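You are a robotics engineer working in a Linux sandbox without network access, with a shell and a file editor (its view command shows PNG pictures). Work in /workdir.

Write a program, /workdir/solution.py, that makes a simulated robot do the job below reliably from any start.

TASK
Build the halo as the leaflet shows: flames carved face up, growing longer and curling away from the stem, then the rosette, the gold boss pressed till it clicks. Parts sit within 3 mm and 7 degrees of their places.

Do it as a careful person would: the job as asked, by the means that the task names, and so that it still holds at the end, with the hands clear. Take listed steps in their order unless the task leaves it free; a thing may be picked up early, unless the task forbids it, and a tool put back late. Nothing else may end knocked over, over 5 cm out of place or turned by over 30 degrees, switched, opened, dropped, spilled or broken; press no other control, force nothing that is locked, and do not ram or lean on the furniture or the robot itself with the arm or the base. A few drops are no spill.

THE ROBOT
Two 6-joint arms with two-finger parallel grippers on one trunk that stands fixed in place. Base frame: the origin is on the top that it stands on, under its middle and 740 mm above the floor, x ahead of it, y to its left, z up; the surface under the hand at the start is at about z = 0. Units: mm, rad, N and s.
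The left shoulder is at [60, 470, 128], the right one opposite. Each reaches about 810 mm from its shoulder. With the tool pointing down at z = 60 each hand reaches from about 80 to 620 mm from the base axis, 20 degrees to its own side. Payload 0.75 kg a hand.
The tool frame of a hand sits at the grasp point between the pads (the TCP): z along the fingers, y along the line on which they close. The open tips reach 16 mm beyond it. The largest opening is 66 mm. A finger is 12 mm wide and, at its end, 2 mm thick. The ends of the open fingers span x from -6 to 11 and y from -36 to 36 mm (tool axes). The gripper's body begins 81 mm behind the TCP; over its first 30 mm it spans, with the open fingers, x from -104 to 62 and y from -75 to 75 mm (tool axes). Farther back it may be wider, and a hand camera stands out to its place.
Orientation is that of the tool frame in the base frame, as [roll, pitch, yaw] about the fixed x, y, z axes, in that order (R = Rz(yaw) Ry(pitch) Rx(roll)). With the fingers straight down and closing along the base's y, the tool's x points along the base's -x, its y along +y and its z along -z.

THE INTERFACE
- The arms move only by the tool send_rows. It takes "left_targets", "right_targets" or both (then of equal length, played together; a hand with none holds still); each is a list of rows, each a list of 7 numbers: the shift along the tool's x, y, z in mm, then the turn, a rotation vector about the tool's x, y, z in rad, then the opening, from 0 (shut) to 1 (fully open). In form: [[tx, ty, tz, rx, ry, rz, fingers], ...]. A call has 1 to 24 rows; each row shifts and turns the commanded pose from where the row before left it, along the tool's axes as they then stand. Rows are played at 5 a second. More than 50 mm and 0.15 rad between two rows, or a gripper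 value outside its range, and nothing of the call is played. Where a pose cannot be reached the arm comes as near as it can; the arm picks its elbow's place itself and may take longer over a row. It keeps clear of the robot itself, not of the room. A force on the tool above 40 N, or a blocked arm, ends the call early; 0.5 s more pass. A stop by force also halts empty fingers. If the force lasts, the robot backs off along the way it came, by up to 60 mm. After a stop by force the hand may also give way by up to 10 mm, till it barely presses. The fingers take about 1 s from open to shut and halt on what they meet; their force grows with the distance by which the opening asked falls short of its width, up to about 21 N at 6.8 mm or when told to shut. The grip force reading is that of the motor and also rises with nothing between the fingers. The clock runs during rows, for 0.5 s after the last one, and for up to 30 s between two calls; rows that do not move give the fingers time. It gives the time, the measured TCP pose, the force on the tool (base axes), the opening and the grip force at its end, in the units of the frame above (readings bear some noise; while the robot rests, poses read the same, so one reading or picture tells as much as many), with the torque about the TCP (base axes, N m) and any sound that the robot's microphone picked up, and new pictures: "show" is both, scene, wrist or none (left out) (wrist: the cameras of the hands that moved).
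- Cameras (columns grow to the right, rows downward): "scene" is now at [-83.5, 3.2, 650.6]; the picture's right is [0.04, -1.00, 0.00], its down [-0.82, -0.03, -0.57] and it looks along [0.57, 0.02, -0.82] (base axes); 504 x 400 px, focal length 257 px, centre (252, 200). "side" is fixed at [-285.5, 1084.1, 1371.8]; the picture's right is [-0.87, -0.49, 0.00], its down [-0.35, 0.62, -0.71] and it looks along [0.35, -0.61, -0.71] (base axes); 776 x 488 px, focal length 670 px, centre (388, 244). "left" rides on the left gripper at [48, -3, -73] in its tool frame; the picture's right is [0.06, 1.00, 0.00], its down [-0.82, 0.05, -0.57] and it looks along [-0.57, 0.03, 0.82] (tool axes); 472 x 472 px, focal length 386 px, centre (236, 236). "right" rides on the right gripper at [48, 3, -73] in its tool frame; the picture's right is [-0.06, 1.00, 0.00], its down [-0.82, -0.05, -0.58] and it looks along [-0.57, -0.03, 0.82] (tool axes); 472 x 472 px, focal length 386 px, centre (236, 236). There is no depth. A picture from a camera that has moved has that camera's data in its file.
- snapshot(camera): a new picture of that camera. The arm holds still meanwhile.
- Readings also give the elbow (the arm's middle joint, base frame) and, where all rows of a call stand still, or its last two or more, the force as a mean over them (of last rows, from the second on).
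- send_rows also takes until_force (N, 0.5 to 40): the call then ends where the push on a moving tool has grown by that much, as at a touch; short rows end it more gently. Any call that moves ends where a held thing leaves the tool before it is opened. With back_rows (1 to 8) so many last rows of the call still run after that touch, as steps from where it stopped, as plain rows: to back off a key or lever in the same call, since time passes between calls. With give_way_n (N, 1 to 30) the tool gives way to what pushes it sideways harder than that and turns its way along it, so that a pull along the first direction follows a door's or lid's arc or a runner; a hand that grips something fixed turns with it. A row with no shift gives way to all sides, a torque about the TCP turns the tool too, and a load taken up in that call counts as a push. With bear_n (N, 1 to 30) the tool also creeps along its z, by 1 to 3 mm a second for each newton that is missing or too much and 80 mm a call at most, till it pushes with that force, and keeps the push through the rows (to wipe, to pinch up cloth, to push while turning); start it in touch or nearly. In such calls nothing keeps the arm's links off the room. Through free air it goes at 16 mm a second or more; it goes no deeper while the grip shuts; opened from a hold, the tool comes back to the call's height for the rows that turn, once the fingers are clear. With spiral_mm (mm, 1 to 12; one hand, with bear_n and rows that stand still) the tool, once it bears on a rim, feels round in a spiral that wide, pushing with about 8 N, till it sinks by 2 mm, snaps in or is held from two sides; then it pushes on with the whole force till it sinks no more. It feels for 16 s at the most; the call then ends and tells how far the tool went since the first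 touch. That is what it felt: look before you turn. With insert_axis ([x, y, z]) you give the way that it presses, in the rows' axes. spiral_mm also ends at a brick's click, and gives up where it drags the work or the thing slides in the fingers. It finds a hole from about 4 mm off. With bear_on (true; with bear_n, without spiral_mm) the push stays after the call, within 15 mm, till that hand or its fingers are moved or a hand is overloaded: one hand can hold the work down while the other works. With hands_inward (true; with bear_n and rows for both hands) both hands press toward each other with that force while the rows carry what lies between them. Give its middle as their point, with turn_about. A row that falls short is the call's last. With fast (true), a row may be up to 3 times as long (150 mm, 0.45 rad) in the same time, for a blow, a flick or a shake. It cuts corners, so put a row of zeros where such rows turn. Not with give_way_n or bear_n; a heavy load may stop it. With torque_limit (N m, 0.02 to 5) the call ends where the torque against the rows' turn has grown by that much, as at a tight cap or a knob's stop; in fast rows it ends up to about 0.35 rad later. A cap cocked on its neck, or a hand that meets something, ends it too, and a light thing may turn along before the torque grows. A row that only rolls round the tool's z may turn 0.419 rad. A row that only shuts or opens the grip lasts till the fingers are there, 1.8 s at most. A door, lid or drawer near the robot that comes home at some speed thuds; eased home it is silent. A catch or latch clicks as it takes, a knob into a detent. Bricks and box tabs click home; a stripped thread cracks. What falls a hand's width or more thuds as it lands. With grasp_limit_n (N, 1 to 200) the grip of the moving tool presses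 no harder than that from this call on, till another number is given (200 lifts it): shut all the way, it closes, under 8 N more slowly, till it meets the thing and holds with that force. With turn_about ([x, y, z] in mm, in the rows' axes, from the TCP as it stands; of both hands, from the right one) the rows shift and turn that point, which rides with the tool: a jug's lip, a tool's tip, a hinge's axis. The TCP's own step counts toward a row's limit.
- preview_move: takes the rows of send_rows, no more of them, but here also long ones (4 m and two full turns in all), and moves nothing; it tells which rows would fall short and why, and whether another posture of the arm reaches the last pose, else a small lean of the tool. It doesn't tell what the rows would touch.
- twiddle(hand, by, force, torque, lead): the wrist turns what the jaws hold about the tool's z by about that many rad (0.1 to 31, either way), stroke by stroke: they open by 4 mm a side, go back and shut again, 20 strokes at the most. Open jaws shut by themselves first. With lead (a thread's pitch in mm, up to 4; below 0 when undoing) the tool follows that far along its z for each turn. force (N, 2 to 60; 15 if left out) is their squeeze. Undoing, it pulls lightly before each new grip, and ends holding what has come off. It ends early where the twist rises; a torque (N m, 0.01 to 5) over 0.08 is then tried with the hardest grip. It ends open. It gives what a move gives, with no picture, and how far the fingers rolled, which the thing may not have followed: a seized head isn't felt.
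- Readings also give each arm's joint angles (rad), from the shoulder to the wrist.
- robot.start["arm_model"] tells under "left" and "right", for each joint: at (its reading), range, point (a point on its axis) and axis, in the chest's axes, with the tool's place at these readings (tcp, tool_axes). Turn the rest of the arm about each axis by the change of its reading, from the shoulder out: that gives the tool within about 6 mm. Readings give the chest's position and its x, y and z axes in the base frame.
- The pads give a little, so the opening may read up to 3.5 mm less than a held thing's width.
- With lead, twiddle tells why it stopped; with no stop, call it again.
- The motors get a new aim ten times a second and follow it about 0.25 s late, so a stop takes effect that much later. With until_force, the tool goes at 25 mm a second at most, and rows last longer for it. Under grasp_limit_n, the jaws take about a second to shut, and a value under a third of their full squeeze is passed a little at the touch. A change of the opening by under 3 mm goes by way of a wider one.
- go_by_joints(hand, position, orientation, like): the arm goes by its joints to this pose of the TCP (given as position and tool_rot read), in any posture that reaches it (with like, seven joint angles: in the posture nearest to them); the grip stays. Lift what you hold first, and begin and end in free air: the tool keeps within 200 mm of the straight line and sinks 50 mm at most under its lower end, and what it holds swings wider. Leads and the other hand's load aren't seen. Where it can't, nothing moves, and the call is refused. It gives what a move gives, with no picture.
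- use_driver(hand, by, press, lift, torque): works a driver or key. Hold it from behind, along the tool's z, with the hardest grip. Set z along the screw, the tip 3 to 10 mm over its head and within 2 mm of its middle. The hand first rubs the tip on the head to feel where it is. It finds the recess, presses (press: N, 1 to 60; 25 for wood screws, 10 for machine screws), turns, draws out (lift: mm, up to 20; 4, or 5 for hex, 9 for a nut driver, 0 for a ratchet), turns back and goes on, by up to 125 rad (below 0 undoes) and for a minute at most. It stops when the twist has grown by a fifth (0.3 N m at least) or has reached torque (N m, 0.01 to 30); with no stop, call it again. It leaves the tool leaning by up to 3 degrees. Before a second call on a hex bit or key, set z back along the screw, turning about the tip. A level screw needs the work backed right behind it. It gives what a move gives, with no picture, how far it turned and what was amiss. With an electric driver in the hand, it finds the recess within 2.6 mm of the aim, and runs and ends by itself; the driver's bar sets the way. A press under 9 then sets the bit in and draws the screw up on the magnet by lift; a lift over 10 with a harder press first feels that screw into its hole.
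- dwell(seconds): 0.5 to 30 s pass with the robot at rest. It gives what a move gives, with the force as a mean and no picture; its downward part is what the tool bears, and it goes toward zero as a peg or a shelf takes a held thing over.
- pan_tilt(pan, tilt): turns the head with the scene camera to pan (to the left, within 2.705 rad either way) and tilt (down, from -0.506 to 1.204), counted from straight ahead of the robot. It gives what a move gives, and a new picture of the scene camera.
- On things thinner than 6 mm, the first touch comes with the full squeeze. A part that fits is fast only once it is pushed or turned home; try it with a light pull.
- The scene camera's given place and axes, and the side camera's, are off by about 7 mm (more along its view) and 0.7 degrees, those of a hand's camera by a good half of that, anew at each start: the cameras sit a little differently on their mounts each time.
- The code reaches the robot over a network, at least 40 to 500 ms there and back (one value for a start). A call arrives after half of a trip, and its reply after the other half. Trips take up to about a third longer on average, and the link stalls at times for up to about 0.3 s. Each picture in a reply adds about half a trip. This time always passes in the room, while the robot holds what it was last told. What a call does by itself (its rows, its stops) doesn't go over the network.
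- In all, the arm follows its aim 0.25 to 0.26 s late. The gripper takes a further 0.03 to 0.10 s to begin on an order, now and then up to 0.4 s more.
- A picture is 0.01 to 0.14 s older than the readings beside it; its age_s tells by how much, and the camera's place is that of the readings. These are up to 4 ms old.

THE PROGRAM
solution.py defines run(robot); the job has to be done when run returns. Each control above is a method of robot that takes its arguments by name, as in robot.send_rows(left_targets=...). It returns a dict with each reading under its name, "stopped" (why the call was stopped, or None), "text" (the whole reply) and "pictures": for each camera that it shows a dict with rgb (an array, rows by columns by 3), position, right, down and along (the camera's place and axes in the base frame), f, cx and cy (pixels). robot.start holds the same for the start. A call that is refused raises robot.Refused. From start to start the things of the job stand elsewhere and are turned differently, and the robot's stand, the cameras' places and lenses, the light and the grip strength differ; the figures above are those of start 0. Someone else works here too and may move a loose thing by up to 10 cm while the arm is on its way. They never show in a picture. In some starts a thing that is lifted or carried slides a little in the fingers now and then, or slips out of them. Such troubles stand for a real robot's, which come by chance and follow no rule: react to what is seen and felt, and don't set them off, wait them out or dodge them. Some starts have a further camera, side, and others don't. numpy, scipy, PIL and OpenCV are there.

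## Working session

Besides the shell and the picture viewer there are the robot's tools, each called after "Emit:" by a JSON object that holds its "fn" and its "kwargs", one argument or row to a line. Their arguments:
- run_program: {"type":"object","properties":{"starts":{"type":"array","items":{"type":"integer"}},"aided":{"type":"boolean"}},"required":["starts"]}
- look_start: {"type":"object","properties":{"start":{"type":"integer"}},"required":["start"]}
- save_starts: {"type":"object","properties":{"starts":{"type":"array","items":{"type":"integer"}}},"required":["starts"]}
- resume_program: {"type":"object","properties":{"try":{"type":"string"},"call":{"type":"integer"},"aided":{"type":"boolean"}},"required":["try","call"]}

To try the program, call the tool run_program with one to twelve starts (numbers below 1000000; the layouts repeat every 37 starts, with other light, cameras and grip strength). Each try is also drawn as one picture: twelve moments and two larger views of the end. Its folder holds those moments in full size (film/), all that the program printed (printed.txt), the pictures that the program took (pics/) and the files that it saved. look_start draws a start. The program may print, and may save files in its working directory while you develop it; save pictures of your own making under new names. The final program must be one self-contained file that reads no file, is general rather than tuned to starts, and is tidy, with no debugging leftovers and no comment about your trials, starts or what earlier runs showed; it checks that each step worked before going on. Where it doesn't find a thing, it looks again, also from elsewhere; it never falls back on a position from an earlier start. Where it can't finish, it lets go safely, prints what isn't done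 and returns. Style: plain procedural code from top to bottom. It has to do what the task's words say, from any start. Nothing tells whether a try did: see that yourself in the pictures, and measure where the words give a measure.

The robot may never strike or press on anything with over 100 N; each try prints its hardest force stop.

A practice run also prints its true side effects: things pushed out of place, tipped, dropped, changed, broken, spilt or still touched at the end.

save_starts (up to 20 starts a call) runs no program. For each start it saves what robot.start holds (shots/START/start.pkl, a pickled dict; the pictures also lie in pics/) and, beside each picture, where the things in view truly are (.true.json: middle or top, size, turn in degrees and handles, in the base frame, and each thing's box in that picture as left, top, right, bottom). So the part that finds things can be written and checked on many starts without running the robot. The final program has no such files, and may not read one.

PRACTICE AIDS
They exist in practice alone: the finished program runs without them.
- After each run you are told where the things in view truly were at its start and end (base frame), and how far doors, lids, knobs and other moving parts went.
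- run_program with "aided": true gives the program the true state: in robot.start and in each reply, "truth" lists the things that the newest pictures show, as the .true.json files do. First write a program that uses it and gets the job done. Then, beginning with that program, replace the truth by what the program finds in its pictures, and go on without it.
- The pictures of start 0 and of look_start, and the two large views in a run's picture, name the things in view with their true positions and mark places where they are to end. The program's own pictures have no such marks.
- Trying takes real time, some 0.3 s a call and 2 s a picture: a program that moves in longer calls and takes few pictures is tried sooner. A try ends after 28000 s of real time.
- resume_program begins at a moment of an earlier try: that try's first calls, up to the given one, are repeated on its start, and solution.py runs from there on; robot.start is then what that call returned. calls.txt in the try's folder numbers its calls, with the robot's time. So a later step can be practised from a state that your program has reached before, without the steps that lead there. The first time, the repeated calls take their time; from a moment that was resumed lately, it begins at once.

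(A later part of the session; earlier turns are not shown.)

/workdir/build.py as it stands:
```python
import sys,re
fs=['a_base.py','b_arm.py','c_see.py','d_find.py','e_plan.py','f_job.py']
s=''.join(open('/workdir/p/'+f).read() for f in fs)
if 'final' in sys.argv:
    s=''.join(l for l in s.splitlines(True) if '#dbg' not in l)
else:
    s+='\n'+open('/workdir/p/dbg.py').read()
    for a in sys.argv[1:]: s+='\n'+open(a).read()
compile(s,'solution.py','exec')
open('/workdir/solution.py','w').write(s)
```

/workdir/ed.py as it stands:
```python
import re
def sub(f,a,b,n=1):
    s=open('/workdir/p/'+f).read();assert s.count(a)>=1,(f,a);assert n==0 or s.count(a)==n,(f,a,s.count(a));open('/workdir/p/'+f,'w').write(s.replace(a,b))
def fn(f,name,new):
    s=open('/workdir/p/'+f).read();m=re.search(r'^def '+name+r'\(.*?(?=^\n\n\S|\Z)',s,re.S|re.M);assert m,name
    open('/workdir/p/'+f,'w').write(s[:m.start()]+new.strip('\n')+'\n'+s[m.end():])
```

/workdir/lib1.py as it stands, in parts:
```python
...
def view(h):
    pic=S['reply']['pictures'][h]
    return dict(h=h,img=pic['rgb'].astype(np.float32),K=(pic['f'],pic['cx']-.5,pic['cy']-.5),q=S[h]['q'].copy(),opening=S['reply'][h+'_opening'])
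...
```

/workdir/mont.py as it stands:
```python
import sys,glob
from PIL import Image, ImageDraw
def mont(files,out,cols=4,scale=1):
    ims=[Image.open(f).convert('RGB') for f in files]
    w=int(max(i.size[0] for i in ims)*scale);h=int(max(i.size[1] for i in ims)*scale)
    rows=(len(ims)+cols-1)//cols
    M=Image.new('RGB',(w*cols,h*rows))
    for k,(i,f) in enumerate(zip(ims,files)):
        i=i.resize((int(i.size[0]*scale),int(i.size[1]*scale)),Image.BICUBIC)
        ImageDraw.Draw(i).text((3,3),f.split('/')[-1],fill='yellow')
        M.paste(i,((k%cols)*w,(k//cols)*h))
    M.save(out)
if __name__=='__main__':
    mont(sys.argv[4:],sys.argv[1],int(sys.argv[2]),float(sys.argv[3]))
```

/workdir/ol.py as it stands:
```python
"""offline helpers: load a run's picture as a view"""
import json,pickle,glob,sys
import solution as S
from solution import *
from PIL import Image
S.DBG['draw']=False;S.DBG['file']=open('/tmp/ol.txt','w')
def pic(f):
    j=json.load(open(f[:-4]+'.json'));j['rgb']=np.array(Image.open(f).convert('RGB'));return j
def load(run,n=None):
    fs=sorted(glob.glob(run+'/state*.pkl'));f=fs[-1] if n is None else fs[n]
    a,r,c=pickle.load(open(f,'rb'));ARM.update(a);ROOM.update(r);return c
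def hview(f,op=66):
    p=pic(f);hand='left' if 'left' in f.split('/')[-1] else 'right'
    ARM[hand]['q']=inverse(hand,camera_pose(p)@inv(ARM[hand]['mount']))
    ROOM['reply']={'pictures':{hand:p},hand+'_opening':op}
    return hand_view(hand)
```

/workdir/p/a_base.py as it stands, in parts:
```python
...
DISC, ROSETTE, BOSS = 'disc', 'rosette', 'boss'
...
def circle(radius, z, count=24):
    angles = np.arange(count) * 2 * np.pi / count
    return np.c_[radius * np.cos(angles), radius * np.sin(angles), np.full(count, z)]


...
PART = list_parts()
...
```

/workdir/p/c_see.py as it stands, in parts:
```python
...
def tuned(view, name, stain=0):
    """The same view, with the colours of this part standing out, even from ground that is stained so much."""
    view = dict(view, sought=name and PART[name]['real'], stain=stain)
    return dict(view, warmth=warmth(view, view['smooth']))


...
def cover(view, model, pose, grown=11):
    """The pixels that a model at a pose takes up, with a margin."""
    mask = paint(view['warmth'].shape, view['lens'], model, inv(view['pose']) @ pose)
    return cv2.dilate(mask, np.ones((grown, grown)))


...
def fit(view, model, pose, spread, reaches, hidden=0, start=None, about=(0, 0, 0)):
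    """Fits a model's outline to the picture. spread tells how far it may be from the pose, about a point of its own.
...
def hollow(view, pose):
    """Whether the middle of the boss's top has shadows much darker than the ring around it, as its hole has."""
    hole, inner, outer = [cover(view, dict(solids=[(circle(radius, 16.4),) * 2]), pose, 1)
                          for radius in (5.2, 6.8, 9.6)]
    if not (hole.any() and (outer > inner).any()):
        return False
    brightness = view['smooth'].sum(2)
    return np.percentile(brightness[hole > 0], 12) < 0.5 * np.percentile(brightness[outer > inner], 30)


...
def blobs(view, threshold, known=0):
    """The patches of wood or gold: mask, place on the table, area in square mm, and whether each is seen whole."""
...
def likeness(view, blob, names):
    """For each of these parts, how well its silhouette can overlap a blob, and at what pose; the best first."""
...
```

```bash
cd /workdir; f(){ awk -v a=$2 -v b=$3 '/^[0-9]+ /{n=$1} n>=a&&n<=b' runs/034_start$1/log.txt | grep -v "miss" | sed -E 's/np.float64//g' | cut -c1-150; }; f 5 50 58 | grep -v "make out.* 0\.[0-6][0-9]* [01]\." | head -40; echo; f 5 96 107 | grep -v "make out.* 0\.[0-6][0-9]* 0\.\|trace" | head -50;  echo; f 23 218 219; ls runs/034_start5/v0[5-9]*.jpg runs/034_start5/v10*.jpg | tr '\n' ' '
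```

```text
50 head
   head sees halo [0.0 -0.0 0.0 | 0.0 0.0 -0.0]
   head cal 9 [-0.6 1.3 -0.2 | 0.1 0.0 -0.0] 0.34 0.32 wall -573.0 726.0 [723, 723, 516, 516, 516, 516, 516, 516, 516, 516, 516, 726, 726, 726]
## 50 sweep [ 331.  -110.3    0. ] [('right medium flame', ([166.0, -111.0, 27.0], 78.0, 'tilt', 90, [-12.0, 67.0]))]
51 r t174 [ 316.  -450.2  212.3] F [6.3, 1.0, 3.6] op 65.8    
52 r t178 [ 312.5 -140.3  154.3] F [-6.5, -9.0, -2.9] op 65.8 P   
   trace right medium flame 0.25 [333.4 -59.5 16.0 | 0.0 0.0 0.0] [349.1 -55.9  23. ] ([166.0, -111.0, 27.0], 78.0, 'tilt', 90, [-12.0, 67.0])
   trace right medium flame face down 0.25 [352.8 -58.8 14.0 | 0.0 0.0 180.0] [337.2 -55.2  23. ] None
## 52 sweep [335.6  -7.1   7. ] [('right medium flame', ([166.0, -111.0, 27.0], 78.0, 'tilt', 90, [-12.0, 67.0]))]
53 r t191 [308.8 -62.8 153.5] F [-1.8, -4.3, -0.2] op 65.8 P   
   like boss 0.58 0.43 77 [402.   10.3   2.5]
   trace right medium flame 0.31 [442.1 -135.8 16.0 | 0.0 0.0 166.5] [ 426.1 -135.7   23. ] ([166.0, -111.0, 27.0], 78.0, 'tilt', 90, [-12.0, 67.0])
   trace right medium flame face down 0.33 [371.7 129.9 14.0 | 0.0 0.0 -40.5] [381.3 117.   23. ] None
## 53 sweep [246.3 455.4   7. ] [('right medium flame', ([166.0, -111.0, 27.0], 78.0, 'tilt', 90, [-12.0, 67.0]))]
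54 r t204 [ 315.5 -449.4  211.3] F [8.2, 0.5, 1.3] op 65.8    
55 l t205 [320.6 448.4 214.4] F [3.3, -0.2, 1.9] op 66.1    
56 l t209 [235.2 437.7 105.4] F [6.5, 0.7, 0.7] op 66.1 P   
   like boss 0.91 0.73 132 [240.  449.   33.6]
   like boss 0.86 0.7 129 [240.6 450.4  27.4]
   like boss 0.92 0.8 144 [239.8 448.8  34.7]
   like boss 0.88 0.72 128 [240.7 450.1  28.2]
## 56 sweep [ 186.  -133.5    7. ] [('right medium flame', ([166.0, -111.0, 27.0], 78.0, 'tilt', 90, [-12.0, 67.0]))]
57 l t220 [315.6 449.7 211.2] F [-6.7, 0.8, -4.4] op 66.1    
58 r t221 [ 313.8 -450.3  210.9] F [2.3, 1.3, -1.6] op 65.8    

96 head
   head sees halo [-0.0 -0.0 0.0 | 0.0 0.0 0.0]
   head cal 8 [1.0 0.2 1.1 | 0.0 -0.0 -0.0] 0.88 0.84 wall -573.0 726.0 [726, 726, 519, 519, 519, 519, 516, 516, 516, 516, 516, 726, 726, 726]
## 96 sweep [471.5  98.7   0. ] [('right medium flame', ([166.0, -111.0, 27.0], 78.0, 'tilt', 90, [-12.0, 67.0])), ('boss', ([231.0, 154.0, 9.0], 38.0
97 l t415 [317.6 449.8 213.1] F [8.1, -0.7, 4.4] op 66.0    
98 l t419 [426.  143.4 147.6] F [-8.2, 7.8, -2.5] op 66.0 P   
## 98 sweep [335.6  -7.1   7. ] [('right medium flame', ([166.0, -111.0, 27.0], 78.0, 'tilt', 90, [-12.0, 67.0])), ('boss', ([231.0, 154.0, 9.0], 38.0
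99 l t422 [315.3 449.2 212.3] F [8.1, -1.5, 2.4] op 66.0    
100 r t423 [ 312.5 -450.7  214.1] F [-1.7, 0.1, -0.3] op 65.8    
101 r t428 [306.6 -64.  153.4] F [-6.3, -12.3, -3.4] op 65.8 P   
   like boss on side 0.61 0.43 59 [393.8   9.2   2. ]
   like boss face down 0.58 0.18 31 [403.3  11.   -0.6]
   like boss 0.55 0.48 84 [401.9   9.5   3. ]
## 101 sweep [245.9 455.3   7. ] [('boss', ([231.0, 154.0, 9.0], 38.0, 'tilt', 180, [0.0, 17.0]))]
102 r t432 [ 316.4 -449.8  211.6] F [7.7, 0.1, 3.2] op 65.8    
103 l t432 [314.  450.3 211.8] F [4.1, -0.5, 0.1] op 66.0    
104 l t436 [235.4 437.2 105.3] F [7.2, 1.1, 1.1] op 66.0 P   
   like boss face down 0.72 0.39 49 [242.8 450.2   7.7]
   like boss 0.92 0.84 148 [239.4 447.5  38.6]
   like boss on side 0.67 0.2 11 [244.8 459.9  -0.3]
   like boss face down 0.87 0.59 68 [239.8 448.5  26.8]
   like boss 0.86 0.69 129 [240.2 449.6  29.1]
   like boss on side 0.76 0.25 13 [244.2 460.2  -0.4]
   like boss face down 0.95 0.58 68 [239.3 446.4  35.8]
   like boss 0.94 0.86 155 [239.4 447.4  39. ]
   like boss on side 0.65 0.17 10 [244.8 459.9  -0.2]
   like boss face down 0.9 0.61 72 [239.8 448.5  27. ]
   like boss 0.89 0.68 122 [240.3 449.6  29. ]
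   like boss on side 0.73 0.19 11 [244.7 460.   -0.4]
   make out boss 0.81 0.97 175 [238.6 446.7 41.8 | -1.9 3.8 4.4]
   make out boss 0.8 0.97 177 [238.8 446.5 42.4 | -2.7 2.2 8.6]
   make out boss 0.81 0.97 175 [238.6 446.7 41.8 | -1.4 4.0 19.4]
   make out boss 0.8 0.97 177 [238.8 446.5 42.4 | -2.4 2.6 23.6]
   make out boss face down 0.85 0.79 100 [238.1 448.5 39.4 | 9.4 1.3 2.1]
   make out boss face down 0.83 0.82 107 [238.1 448.4 39.7 | 9.0 1.0 5.7]
   make out boss face down 0.85 0.79 100 [238.1 448.5 39.4 | 9.6 0.1 17.1]
   make out boss face down 0.83 0.82 107 [238.1 448.4 39.7 | 9.1 -0.2 20.7]
## 104 sweep [235.8 160.9   7. ] [('boss', ([231.0, 154.0, 9.0], 38.0, 'tilt', 180, [0.0, 17.0]))]
105 l t443 [212.8 160.8 104.8] F [-5.9, 7.1, -1.6] op 66.0 P   
   like boss 0.95 0.88 169 [232.3 156.9   1.1]
   faces boss False
   like boss face down 0.9 1.0 132 [232.6 157.   -1.3]
   faces boss face down False
   like boss on side 0.86 0.55 32 [238.2 158.5  -0.5]
   found boss [232.3 156.9 1.1 | -0.0 0.9 -1.4] [232.4 156.9   8.1] ([231.0, 154.0, 9.0], 38.0, 'tilt', 180, [0.0, 17.0])
106 l t447 [316.7 450.2 212.9] F [8.1, -1.3, 2.4] op 66.0    
107 head
## 107 RESULT boss True ([231.0, 154.0, 9.0], 38.0, 'tilt', 180, [0.0, 17.0])
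## 107 pick crown flame right [9.0 0.0 18.5 | 0.0 0.0 180.0]

218 l t672 [314.6 450.6 212.3] F [6.9, -0.7, 1.0] op 65.8    
219 l t677 [198.  173.2  36.3] F [1.5, -2.1, 3.1] op 38.8 P   
   sight boss 0 0.0 [-0.0 -0.0 -0.0 | -0.0 0.0 -0.0]
   sight boss 0 0.0 [-0.0 -0.0 -0.0 | -0.0 0.0 -0.0]
   sight boss 0 0.0 [-0.0 -0.0 -0.0 | -0.0 0.0 -0.0]
## 219 NOTAKE boss
runs/034_start5/v053.jpg runs/034_start5/v056.jpg runs/034_start5/v060.jpg runs/034_start5/v063.jpg runs/034_start5/v067.jpg runs/034_start5/v079.jpg runs/034_start5/v085.jpg runs/034_start5/v101.jpg runs/034_start5/v104.jpg runs/034_start5/v105.jpg runs/034_start5/v109.jpg 
```

```bash
cd /workdir; f(){ awk -v a=$2 -v b=$3 '/^[0-9]+ /{n=$1} n>=a&&n<=b' runs/034_start$1/log.txt | grep -v "miss" | sed -E 's/np.float64//g' | cut -c1-150; }; f 5 59 60 | head -40; python3 - <<'E'
import glob,json
for run,p in (('runs/034_start23',[198,173]),('runs/034_start5',[213,161])):
    for f in sorted(glob.glob(run+'/pics/*_left.json')):
        j=json.load(open(f))
        if abs(j['position'][0]-p[0])+abs(j['position'][1]-p[1])<90: print(f,j['position'])
E
```

```text
59 r t226 [ 203.9 -146.   104.8] F [-1.9, -8.5, -1.7] op 65.8    
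60 r t228 [ 203.7 -145.8  104.6] F [-2.3, -7.4, -1.2] op 65.8 P   
   make out right medium flame on edge 5 0.27 0.23 38 [184.0 -135.2 -3.1 | 0.3 0.0 -3.0]
   make out right medium flame on edge 5 0.33 0.16 24 [163.4 -102.6 5.0 | 0.5 1.4 76.4]
   make out right medium flame on edge 5 0.26 0.15 28 [158.1 -119.7 -3.8 | 0.2 1.3 -171.8]
   make out right medium flame on edge 5 0.47 0.17 30 [148.1 -127.7 4.9 | -0.5 0.5 -64.2]
   make out right medium flame on edge 8 0.67 0.56 74 [161.9 -125.4 4.9 | -1.6 0.8 75.9]
   make out right medium flame on edge 8 0.42 0.12 21 [160.3 -121.3 5.9 | -0.1 0.4 103.6]
   make out right medium flame on edge 8 0.29 0.25 53 [186.9 -122.2 -2.3 | 0.0 -6.6 176.7]
   make out right medium flame on edge 8 0.41 0.17 22 [152.1 -98.1 3.4 | -1.0 0.2 -106.1]
   make out right medium flame on edge 12 0.58 0.32 22 [162.5 -132.7 -0.5 | -0.2 0.1 8.5]
   make out right medium flame on edge 12 0.3 0.21 29 [162.9 -117.5 4.3 | -0.3 -0.6 95.0]
   make out right medium flame on edge 12 0.46 0.32 35 [156.7 -113.4 1.3 | 1.4 1.6 -119.4]
   make out right medium flame on edge 12 0.87 0.67 39 [147.8 -121.3 2.5 | -1.4 3.6 -60.6]
   trace right medium flame 0.02 [286.2 -23.7 16.0 | -0.0 -0.0 -103.5] [286.1 -39.8  23. ] ([166.0, -111.0, 27.0], 78.0, 'tilt', 90, [-12.0, 67.0])
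   trace right medium flame face down 0.03 [288.7 -49.3 14.0 | 0.0 0.0 27.0] [304.3 -45.4  23. ] None
## 60 sweep [ 150. -400.    7.] [('right medium flame', ([166.0, -111.0, 27.0], 78.0, 'tilt', 90, [-12.0, 67.0]))]
runs/034_start23/pics/105_left.json [174.1, 161.1, 252.4]
runs/034_start23/pics/114_left.json [172.5, 170.1, 250.4]
runs/034_start23/pics/115_left.json [223.9, 125.6, 131.0]
runs/034_start23/pics/128_left.json [167.2, 212.7, 251.7]
runs/034_start23/pics/226_left.json [211.8, 146.3, 127.3]
runs/034_start23/pics/237_left.json [207.2, 177.4, 190.6]
runs/034_start23/pics/239_left.json [197.0, 155.0, 125.9]
runs/034_start23/pics/252_left.json [167.6, 211.3, 251.5]
runs/034_start23/pics/256_left.json [215.5, 148.7, 127.9]
runs/034_start23/pics/260_left.json [179.5, 216.1, 250.4]
runs/034_start5/pics/046_left.json [235.0, 156.6, 264.9]
runs/034_start5/pics/136_left.json [200.1, 153.5, 207.7]
runs/034_start5/pics/220_left.json [258.6, 179.3, 136.1]
runs/034_start5/pics/224_left.json [207.9, 201.6, 256.7]
```

```bash
cd /workdir; python3 mont.py v/m.png 3 0.75 runs/034_start5/v060.jpg runs/034_start5/v063.jpg runs/034_start5/v105.jpg runs/034_start5/pics/220_left.png runs/034_start23/pics/256_left.png runs/034_start17/v214.jpg
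```

```text
(no output)
```

View /workdir/v/m.png

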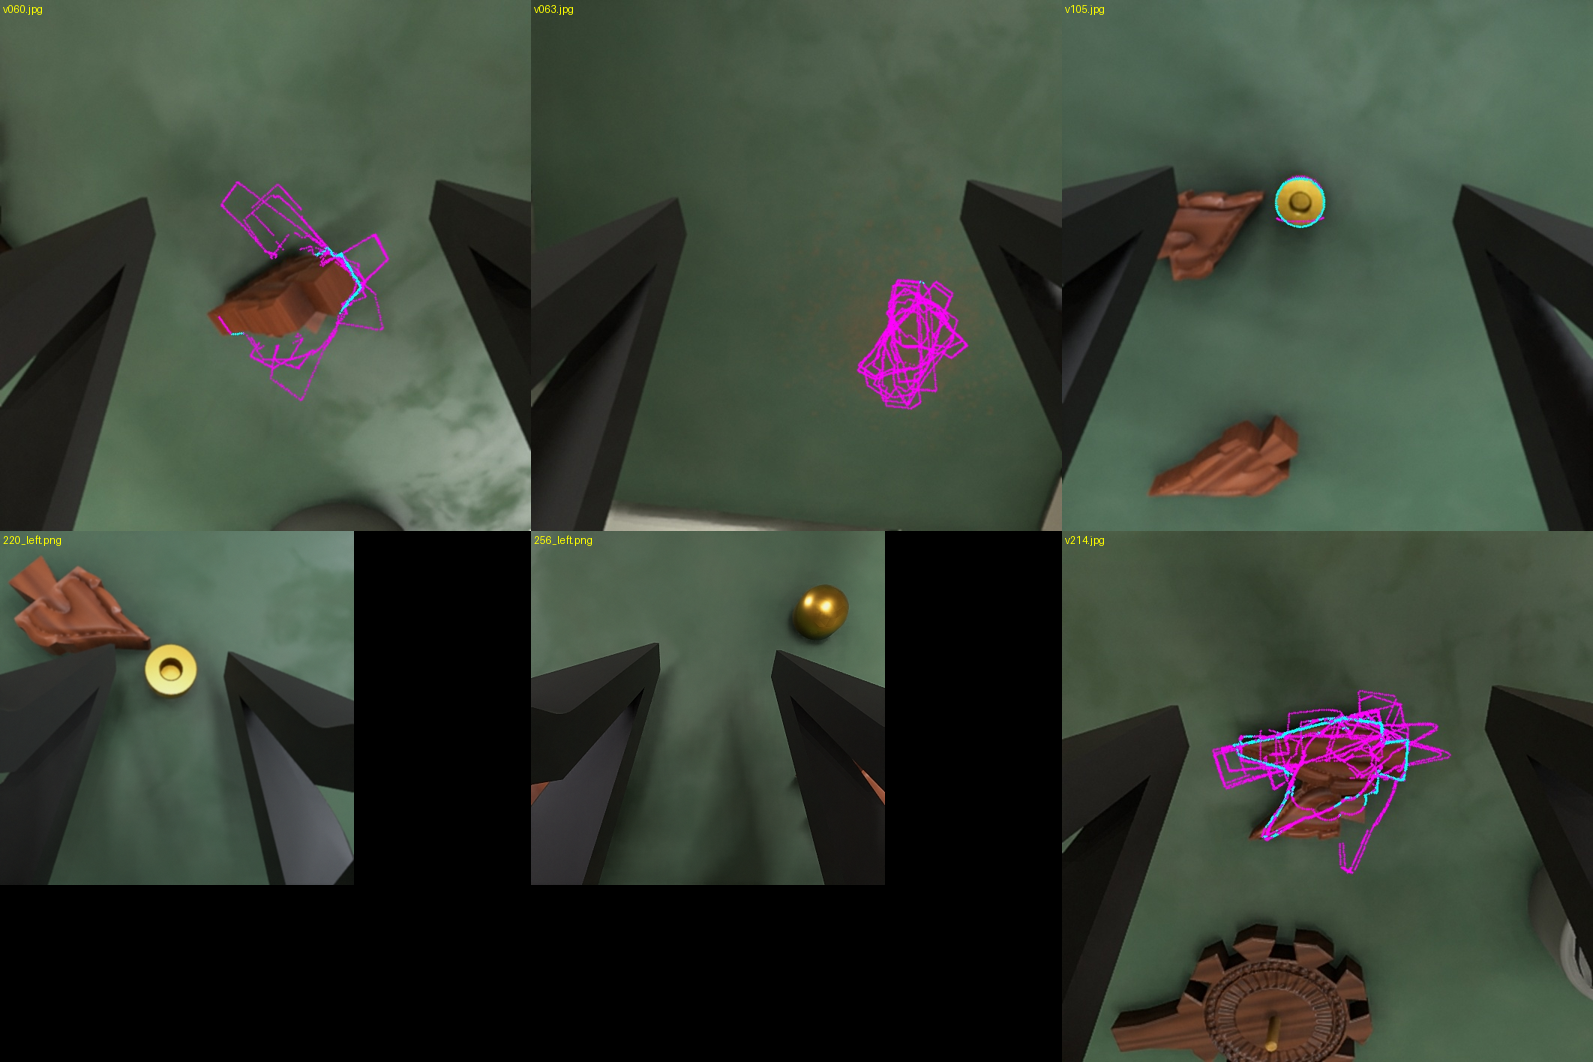

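```bash
cd /workdir; f(){ awk -v a=$2 -v b=$3 '/^[0-9]+ /{n=$1} n>=a&&n<=b' runs/034_start$1/log.txt | grep -v "miss" | sed -E 's/np.float64//g' | cut -c1-150; }; f 5 38 49; echo; f 17 199 210; echo; f 23 210 217 | grep -v "like\|faces"; cat > /tmp/x.py <<'E'
from ol import *
for run,fs in (('runs/034_start5',['136_left','220_left','224_left']),):
  load(run)
  for f in fs:
    v=tuned(hview(f'{run}/pics/{f}.png',38),BOSS)
    for b in blobs(v,.17):
        L=likeness(v,b,['boss face down'])
        if not L: continue
        pose=fit(v,PART['boss face down'],L[0][2],(6,6,4,.02,.02,.2),(6,4,3,2,2))['pose']
        a,i,o=[cover(v,dict(solids=[(circle(r,16.4),)*2]),pose,1) for r in (5.2,6.8,9.6)]
        for g in (v['smooth'].sum(2),v['image'].sum(2)): print(f,[round(np.percentile(g[a>0],p)/np.percentile(g[o>i],30),2) for p in (5,12,25)])
E
python3 /tmp/x.py
```

```text
38 r t134 [ 313.8 -451.1  212.2] F [4.5, 0.1, 2.4] op 66.1    
39 r t139 [ 333.4 -119.3   32.3] F [1.1, 1.8, 3.2] op 56.9 P   
   sight right medium flame 208 0.92 [1.5 -0.9 1.1 | 0.0 0.0 0.6]
   faces right medium flame 0.107
40 r t142 [ 334.1 -122.1    2.8] F [0.1, 1.2, 3.4] op 56.9    
41 r t144 [ 333.6 -122.3    2.3] F [0.7, 1.4, 6.3] op 38.5    
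42 r t149 [ 247.9 -117.1   90.2] F [5.9, 7.5, -2.5] op 38.3    
43 r t155 [ 168.3 -125.9  127. ] F [6.1, 7.4, -4.2] op 38.3    
44 r t158 [ 134.2 -137.9  143.9] F [0.4, 1.0, 2.8] op 38.3    
45 r t161 [ 136.5 -137.    73.2] F [-3.7, -4.0, 4.2] op 38.3    
46 r t163 [ 136.9 -136.7   72.7] F [-1.1, -1.3, 2.7] op 65.8    
47 r t165 [ 137.2 -138.1  150.9] F [0.1, 0.6, -5.4] op 65.8    
48 r t170 [ 316.3 -450.   212.5] F [8.3, 1.6, 4.7] op 65.8    
49 head
## 49 LANDED right medium flame ([166.0, -111.0, 27.0], 78.0, 'tilt', 90, [-12.0, 67.0])
## 49 saved landed

199 r t608 [ 129.9 -159.3   31.4] F [-0.3, 1.0, 4.4] op 57.0 P   
   sight crown flame 148 0.92 [2.6 -1.5 -0.8 | 0.5 0.7 0.4]
   faces crown flame 0.096
200 r t611 [ 128.  -161.6    1.8] F [0.3, 0.3, 3.9] op 57.0    
201 r t613 [ 127.6 -161.     0.9] F [0.6, -1.8, 3.6] op 38.4    
202 r t618 [ 122.  -170.    87.7] F [-0.2, -0.1, 1.4] op 38.4    
203 r t624 [ 129.1 -177.5  128.8] F [-0.9, 0.4, 1.9] op 38.4    
204 r t627 [ 134.2 -182.8  142.9] F [1.1, 1.3, 2.0] op 38.4    
205 r t630 [ 136.1 -181.6   73. ] F [-3.4, -2.3, 3.1] op 38.4    
206 r t632 [ 137.  -180.9   73. ] F [-4.2, -1.5, 3.7] op 66.0    
207 r t634 [ 137.1 -181.7  152.1] F [0.2, -0.2, -6.4] op 66.0    
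208 r t640 [ 317.4 -449.3  212.6] F [6.0, 0.4, 3.7] op 66.0    
209 r t640 [ 317.5 -450.   212.6] F [6.0, 0.8, 2.3] op 66.0    
210 head
## 210 LANDED crown flame ([153.0, -143.0, 16.0], -18.0, 'tilt', 32, [-4.0, 37.0])
## 210 saved landed

210 l t652 [181.9 167.6   6.9] F [0.9, 7.0, 1.9] op 38.9    
211 l t654 [181.8 169.4  66.3] F [0.3, -0.6, -7.5] op 38.9    
212 l t658 [315.1 450.1 212.3] F [-5.8, -0.2, -5.5] op 38.9    
213 head
   head sees halo [-0.0 0.0 0.0 | 0.0 0.0 0.0]
   head cal 10 [-0.3 0.8 0.2 | 0.1 0.0 0.0] 0.29 0.28 wall -579.0 729.0 [726, 729, 516, 516, 516, 516, 516, 516, 516, 516, 516, 726, 726, 726]
## 213 sweep [183.2 168.3   0. ] [('boss', ([206.0, 173.0, 9.0], -129.0, 'tilt', 0, [0.0, 17.0]))]
214 l t660 [315.4 450.1 212.7] F [-5.2, -0.7, -4.8] op 38.9    
215 l t665 [173.9 200.5 157. ] F [-1.2, 3.2, -1.4] op 65.8 P   
   found boss [198.1 173.9 -0.8 | 0.7 -0.1 7.2] [198.1 173.8   6.2] ([206.0, 173.0, 9.0], -129.0, 'tilt', 0, [0.0, 17.0])
216 l t669 [315.  450.5 212.4] F [7.6, -0.7, 2.0] op 65.8    
217 head
## 217 RESULT boss True ([206.0, 173.0, 9.0], -129.0, 'tilt', 0, [0.0, 17.0])
## 217 pick boss left [6.7 -11.7 16.6 | 22.5 38.9 -57.1]
136_left [np.float32(0.46), np.float32(0.54), np.float32(0.72)]
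136_left [np.float32(0.37), np.float32(0.47), np.float32(0.7)]
220_left [np.float32(0.17), np.float32(0.2), np.float32(0.34)]
220_left [np.float32(0.16), np.float32(0.19), np.float32(0.27)]
224_left [np.float32(0.38), np.float32(0.48), np.float32(0.63)]
224_left [np.float32(0.3), np.float32(0.41), np.float32(0.59)]
```

```bash
cd /workdir; cat > /tmp/ed9.py <<'E'
from ed import *
sub('c_see.py',"""    brightness = view['smooth'].sum(2)
    return np.percentile(brightness[hole > 0], 12) < 0.5 *""","""    brightness = view['image'].sum(2)
    return np.percentile(brightness[hole > 0], 8) < 0.52 *""")
E
python3 /tmp/ed9.py; python3 build.py; cp -r p p_old35; timeout 550 python3 tp.py 0 6 9 2>&1 | tail -5
```

```text
0 True 9s 18 ['left tiny:l>286,197', 'rosette:r>290,-190', 'disc:r>200,0', 'crown fla:r>195,-254']
6 False 8s 18 ['right med:l>277,199', 'rosette:r>270,-190', 'disc:r>200,0', 'NUDGE right long flame[ 593.6 -269.6    7. ]']
9 True 9s 18 ['disc:r>200,0', 'crown fla:r lean22>215,-250', 'left long:l>309,253']
```

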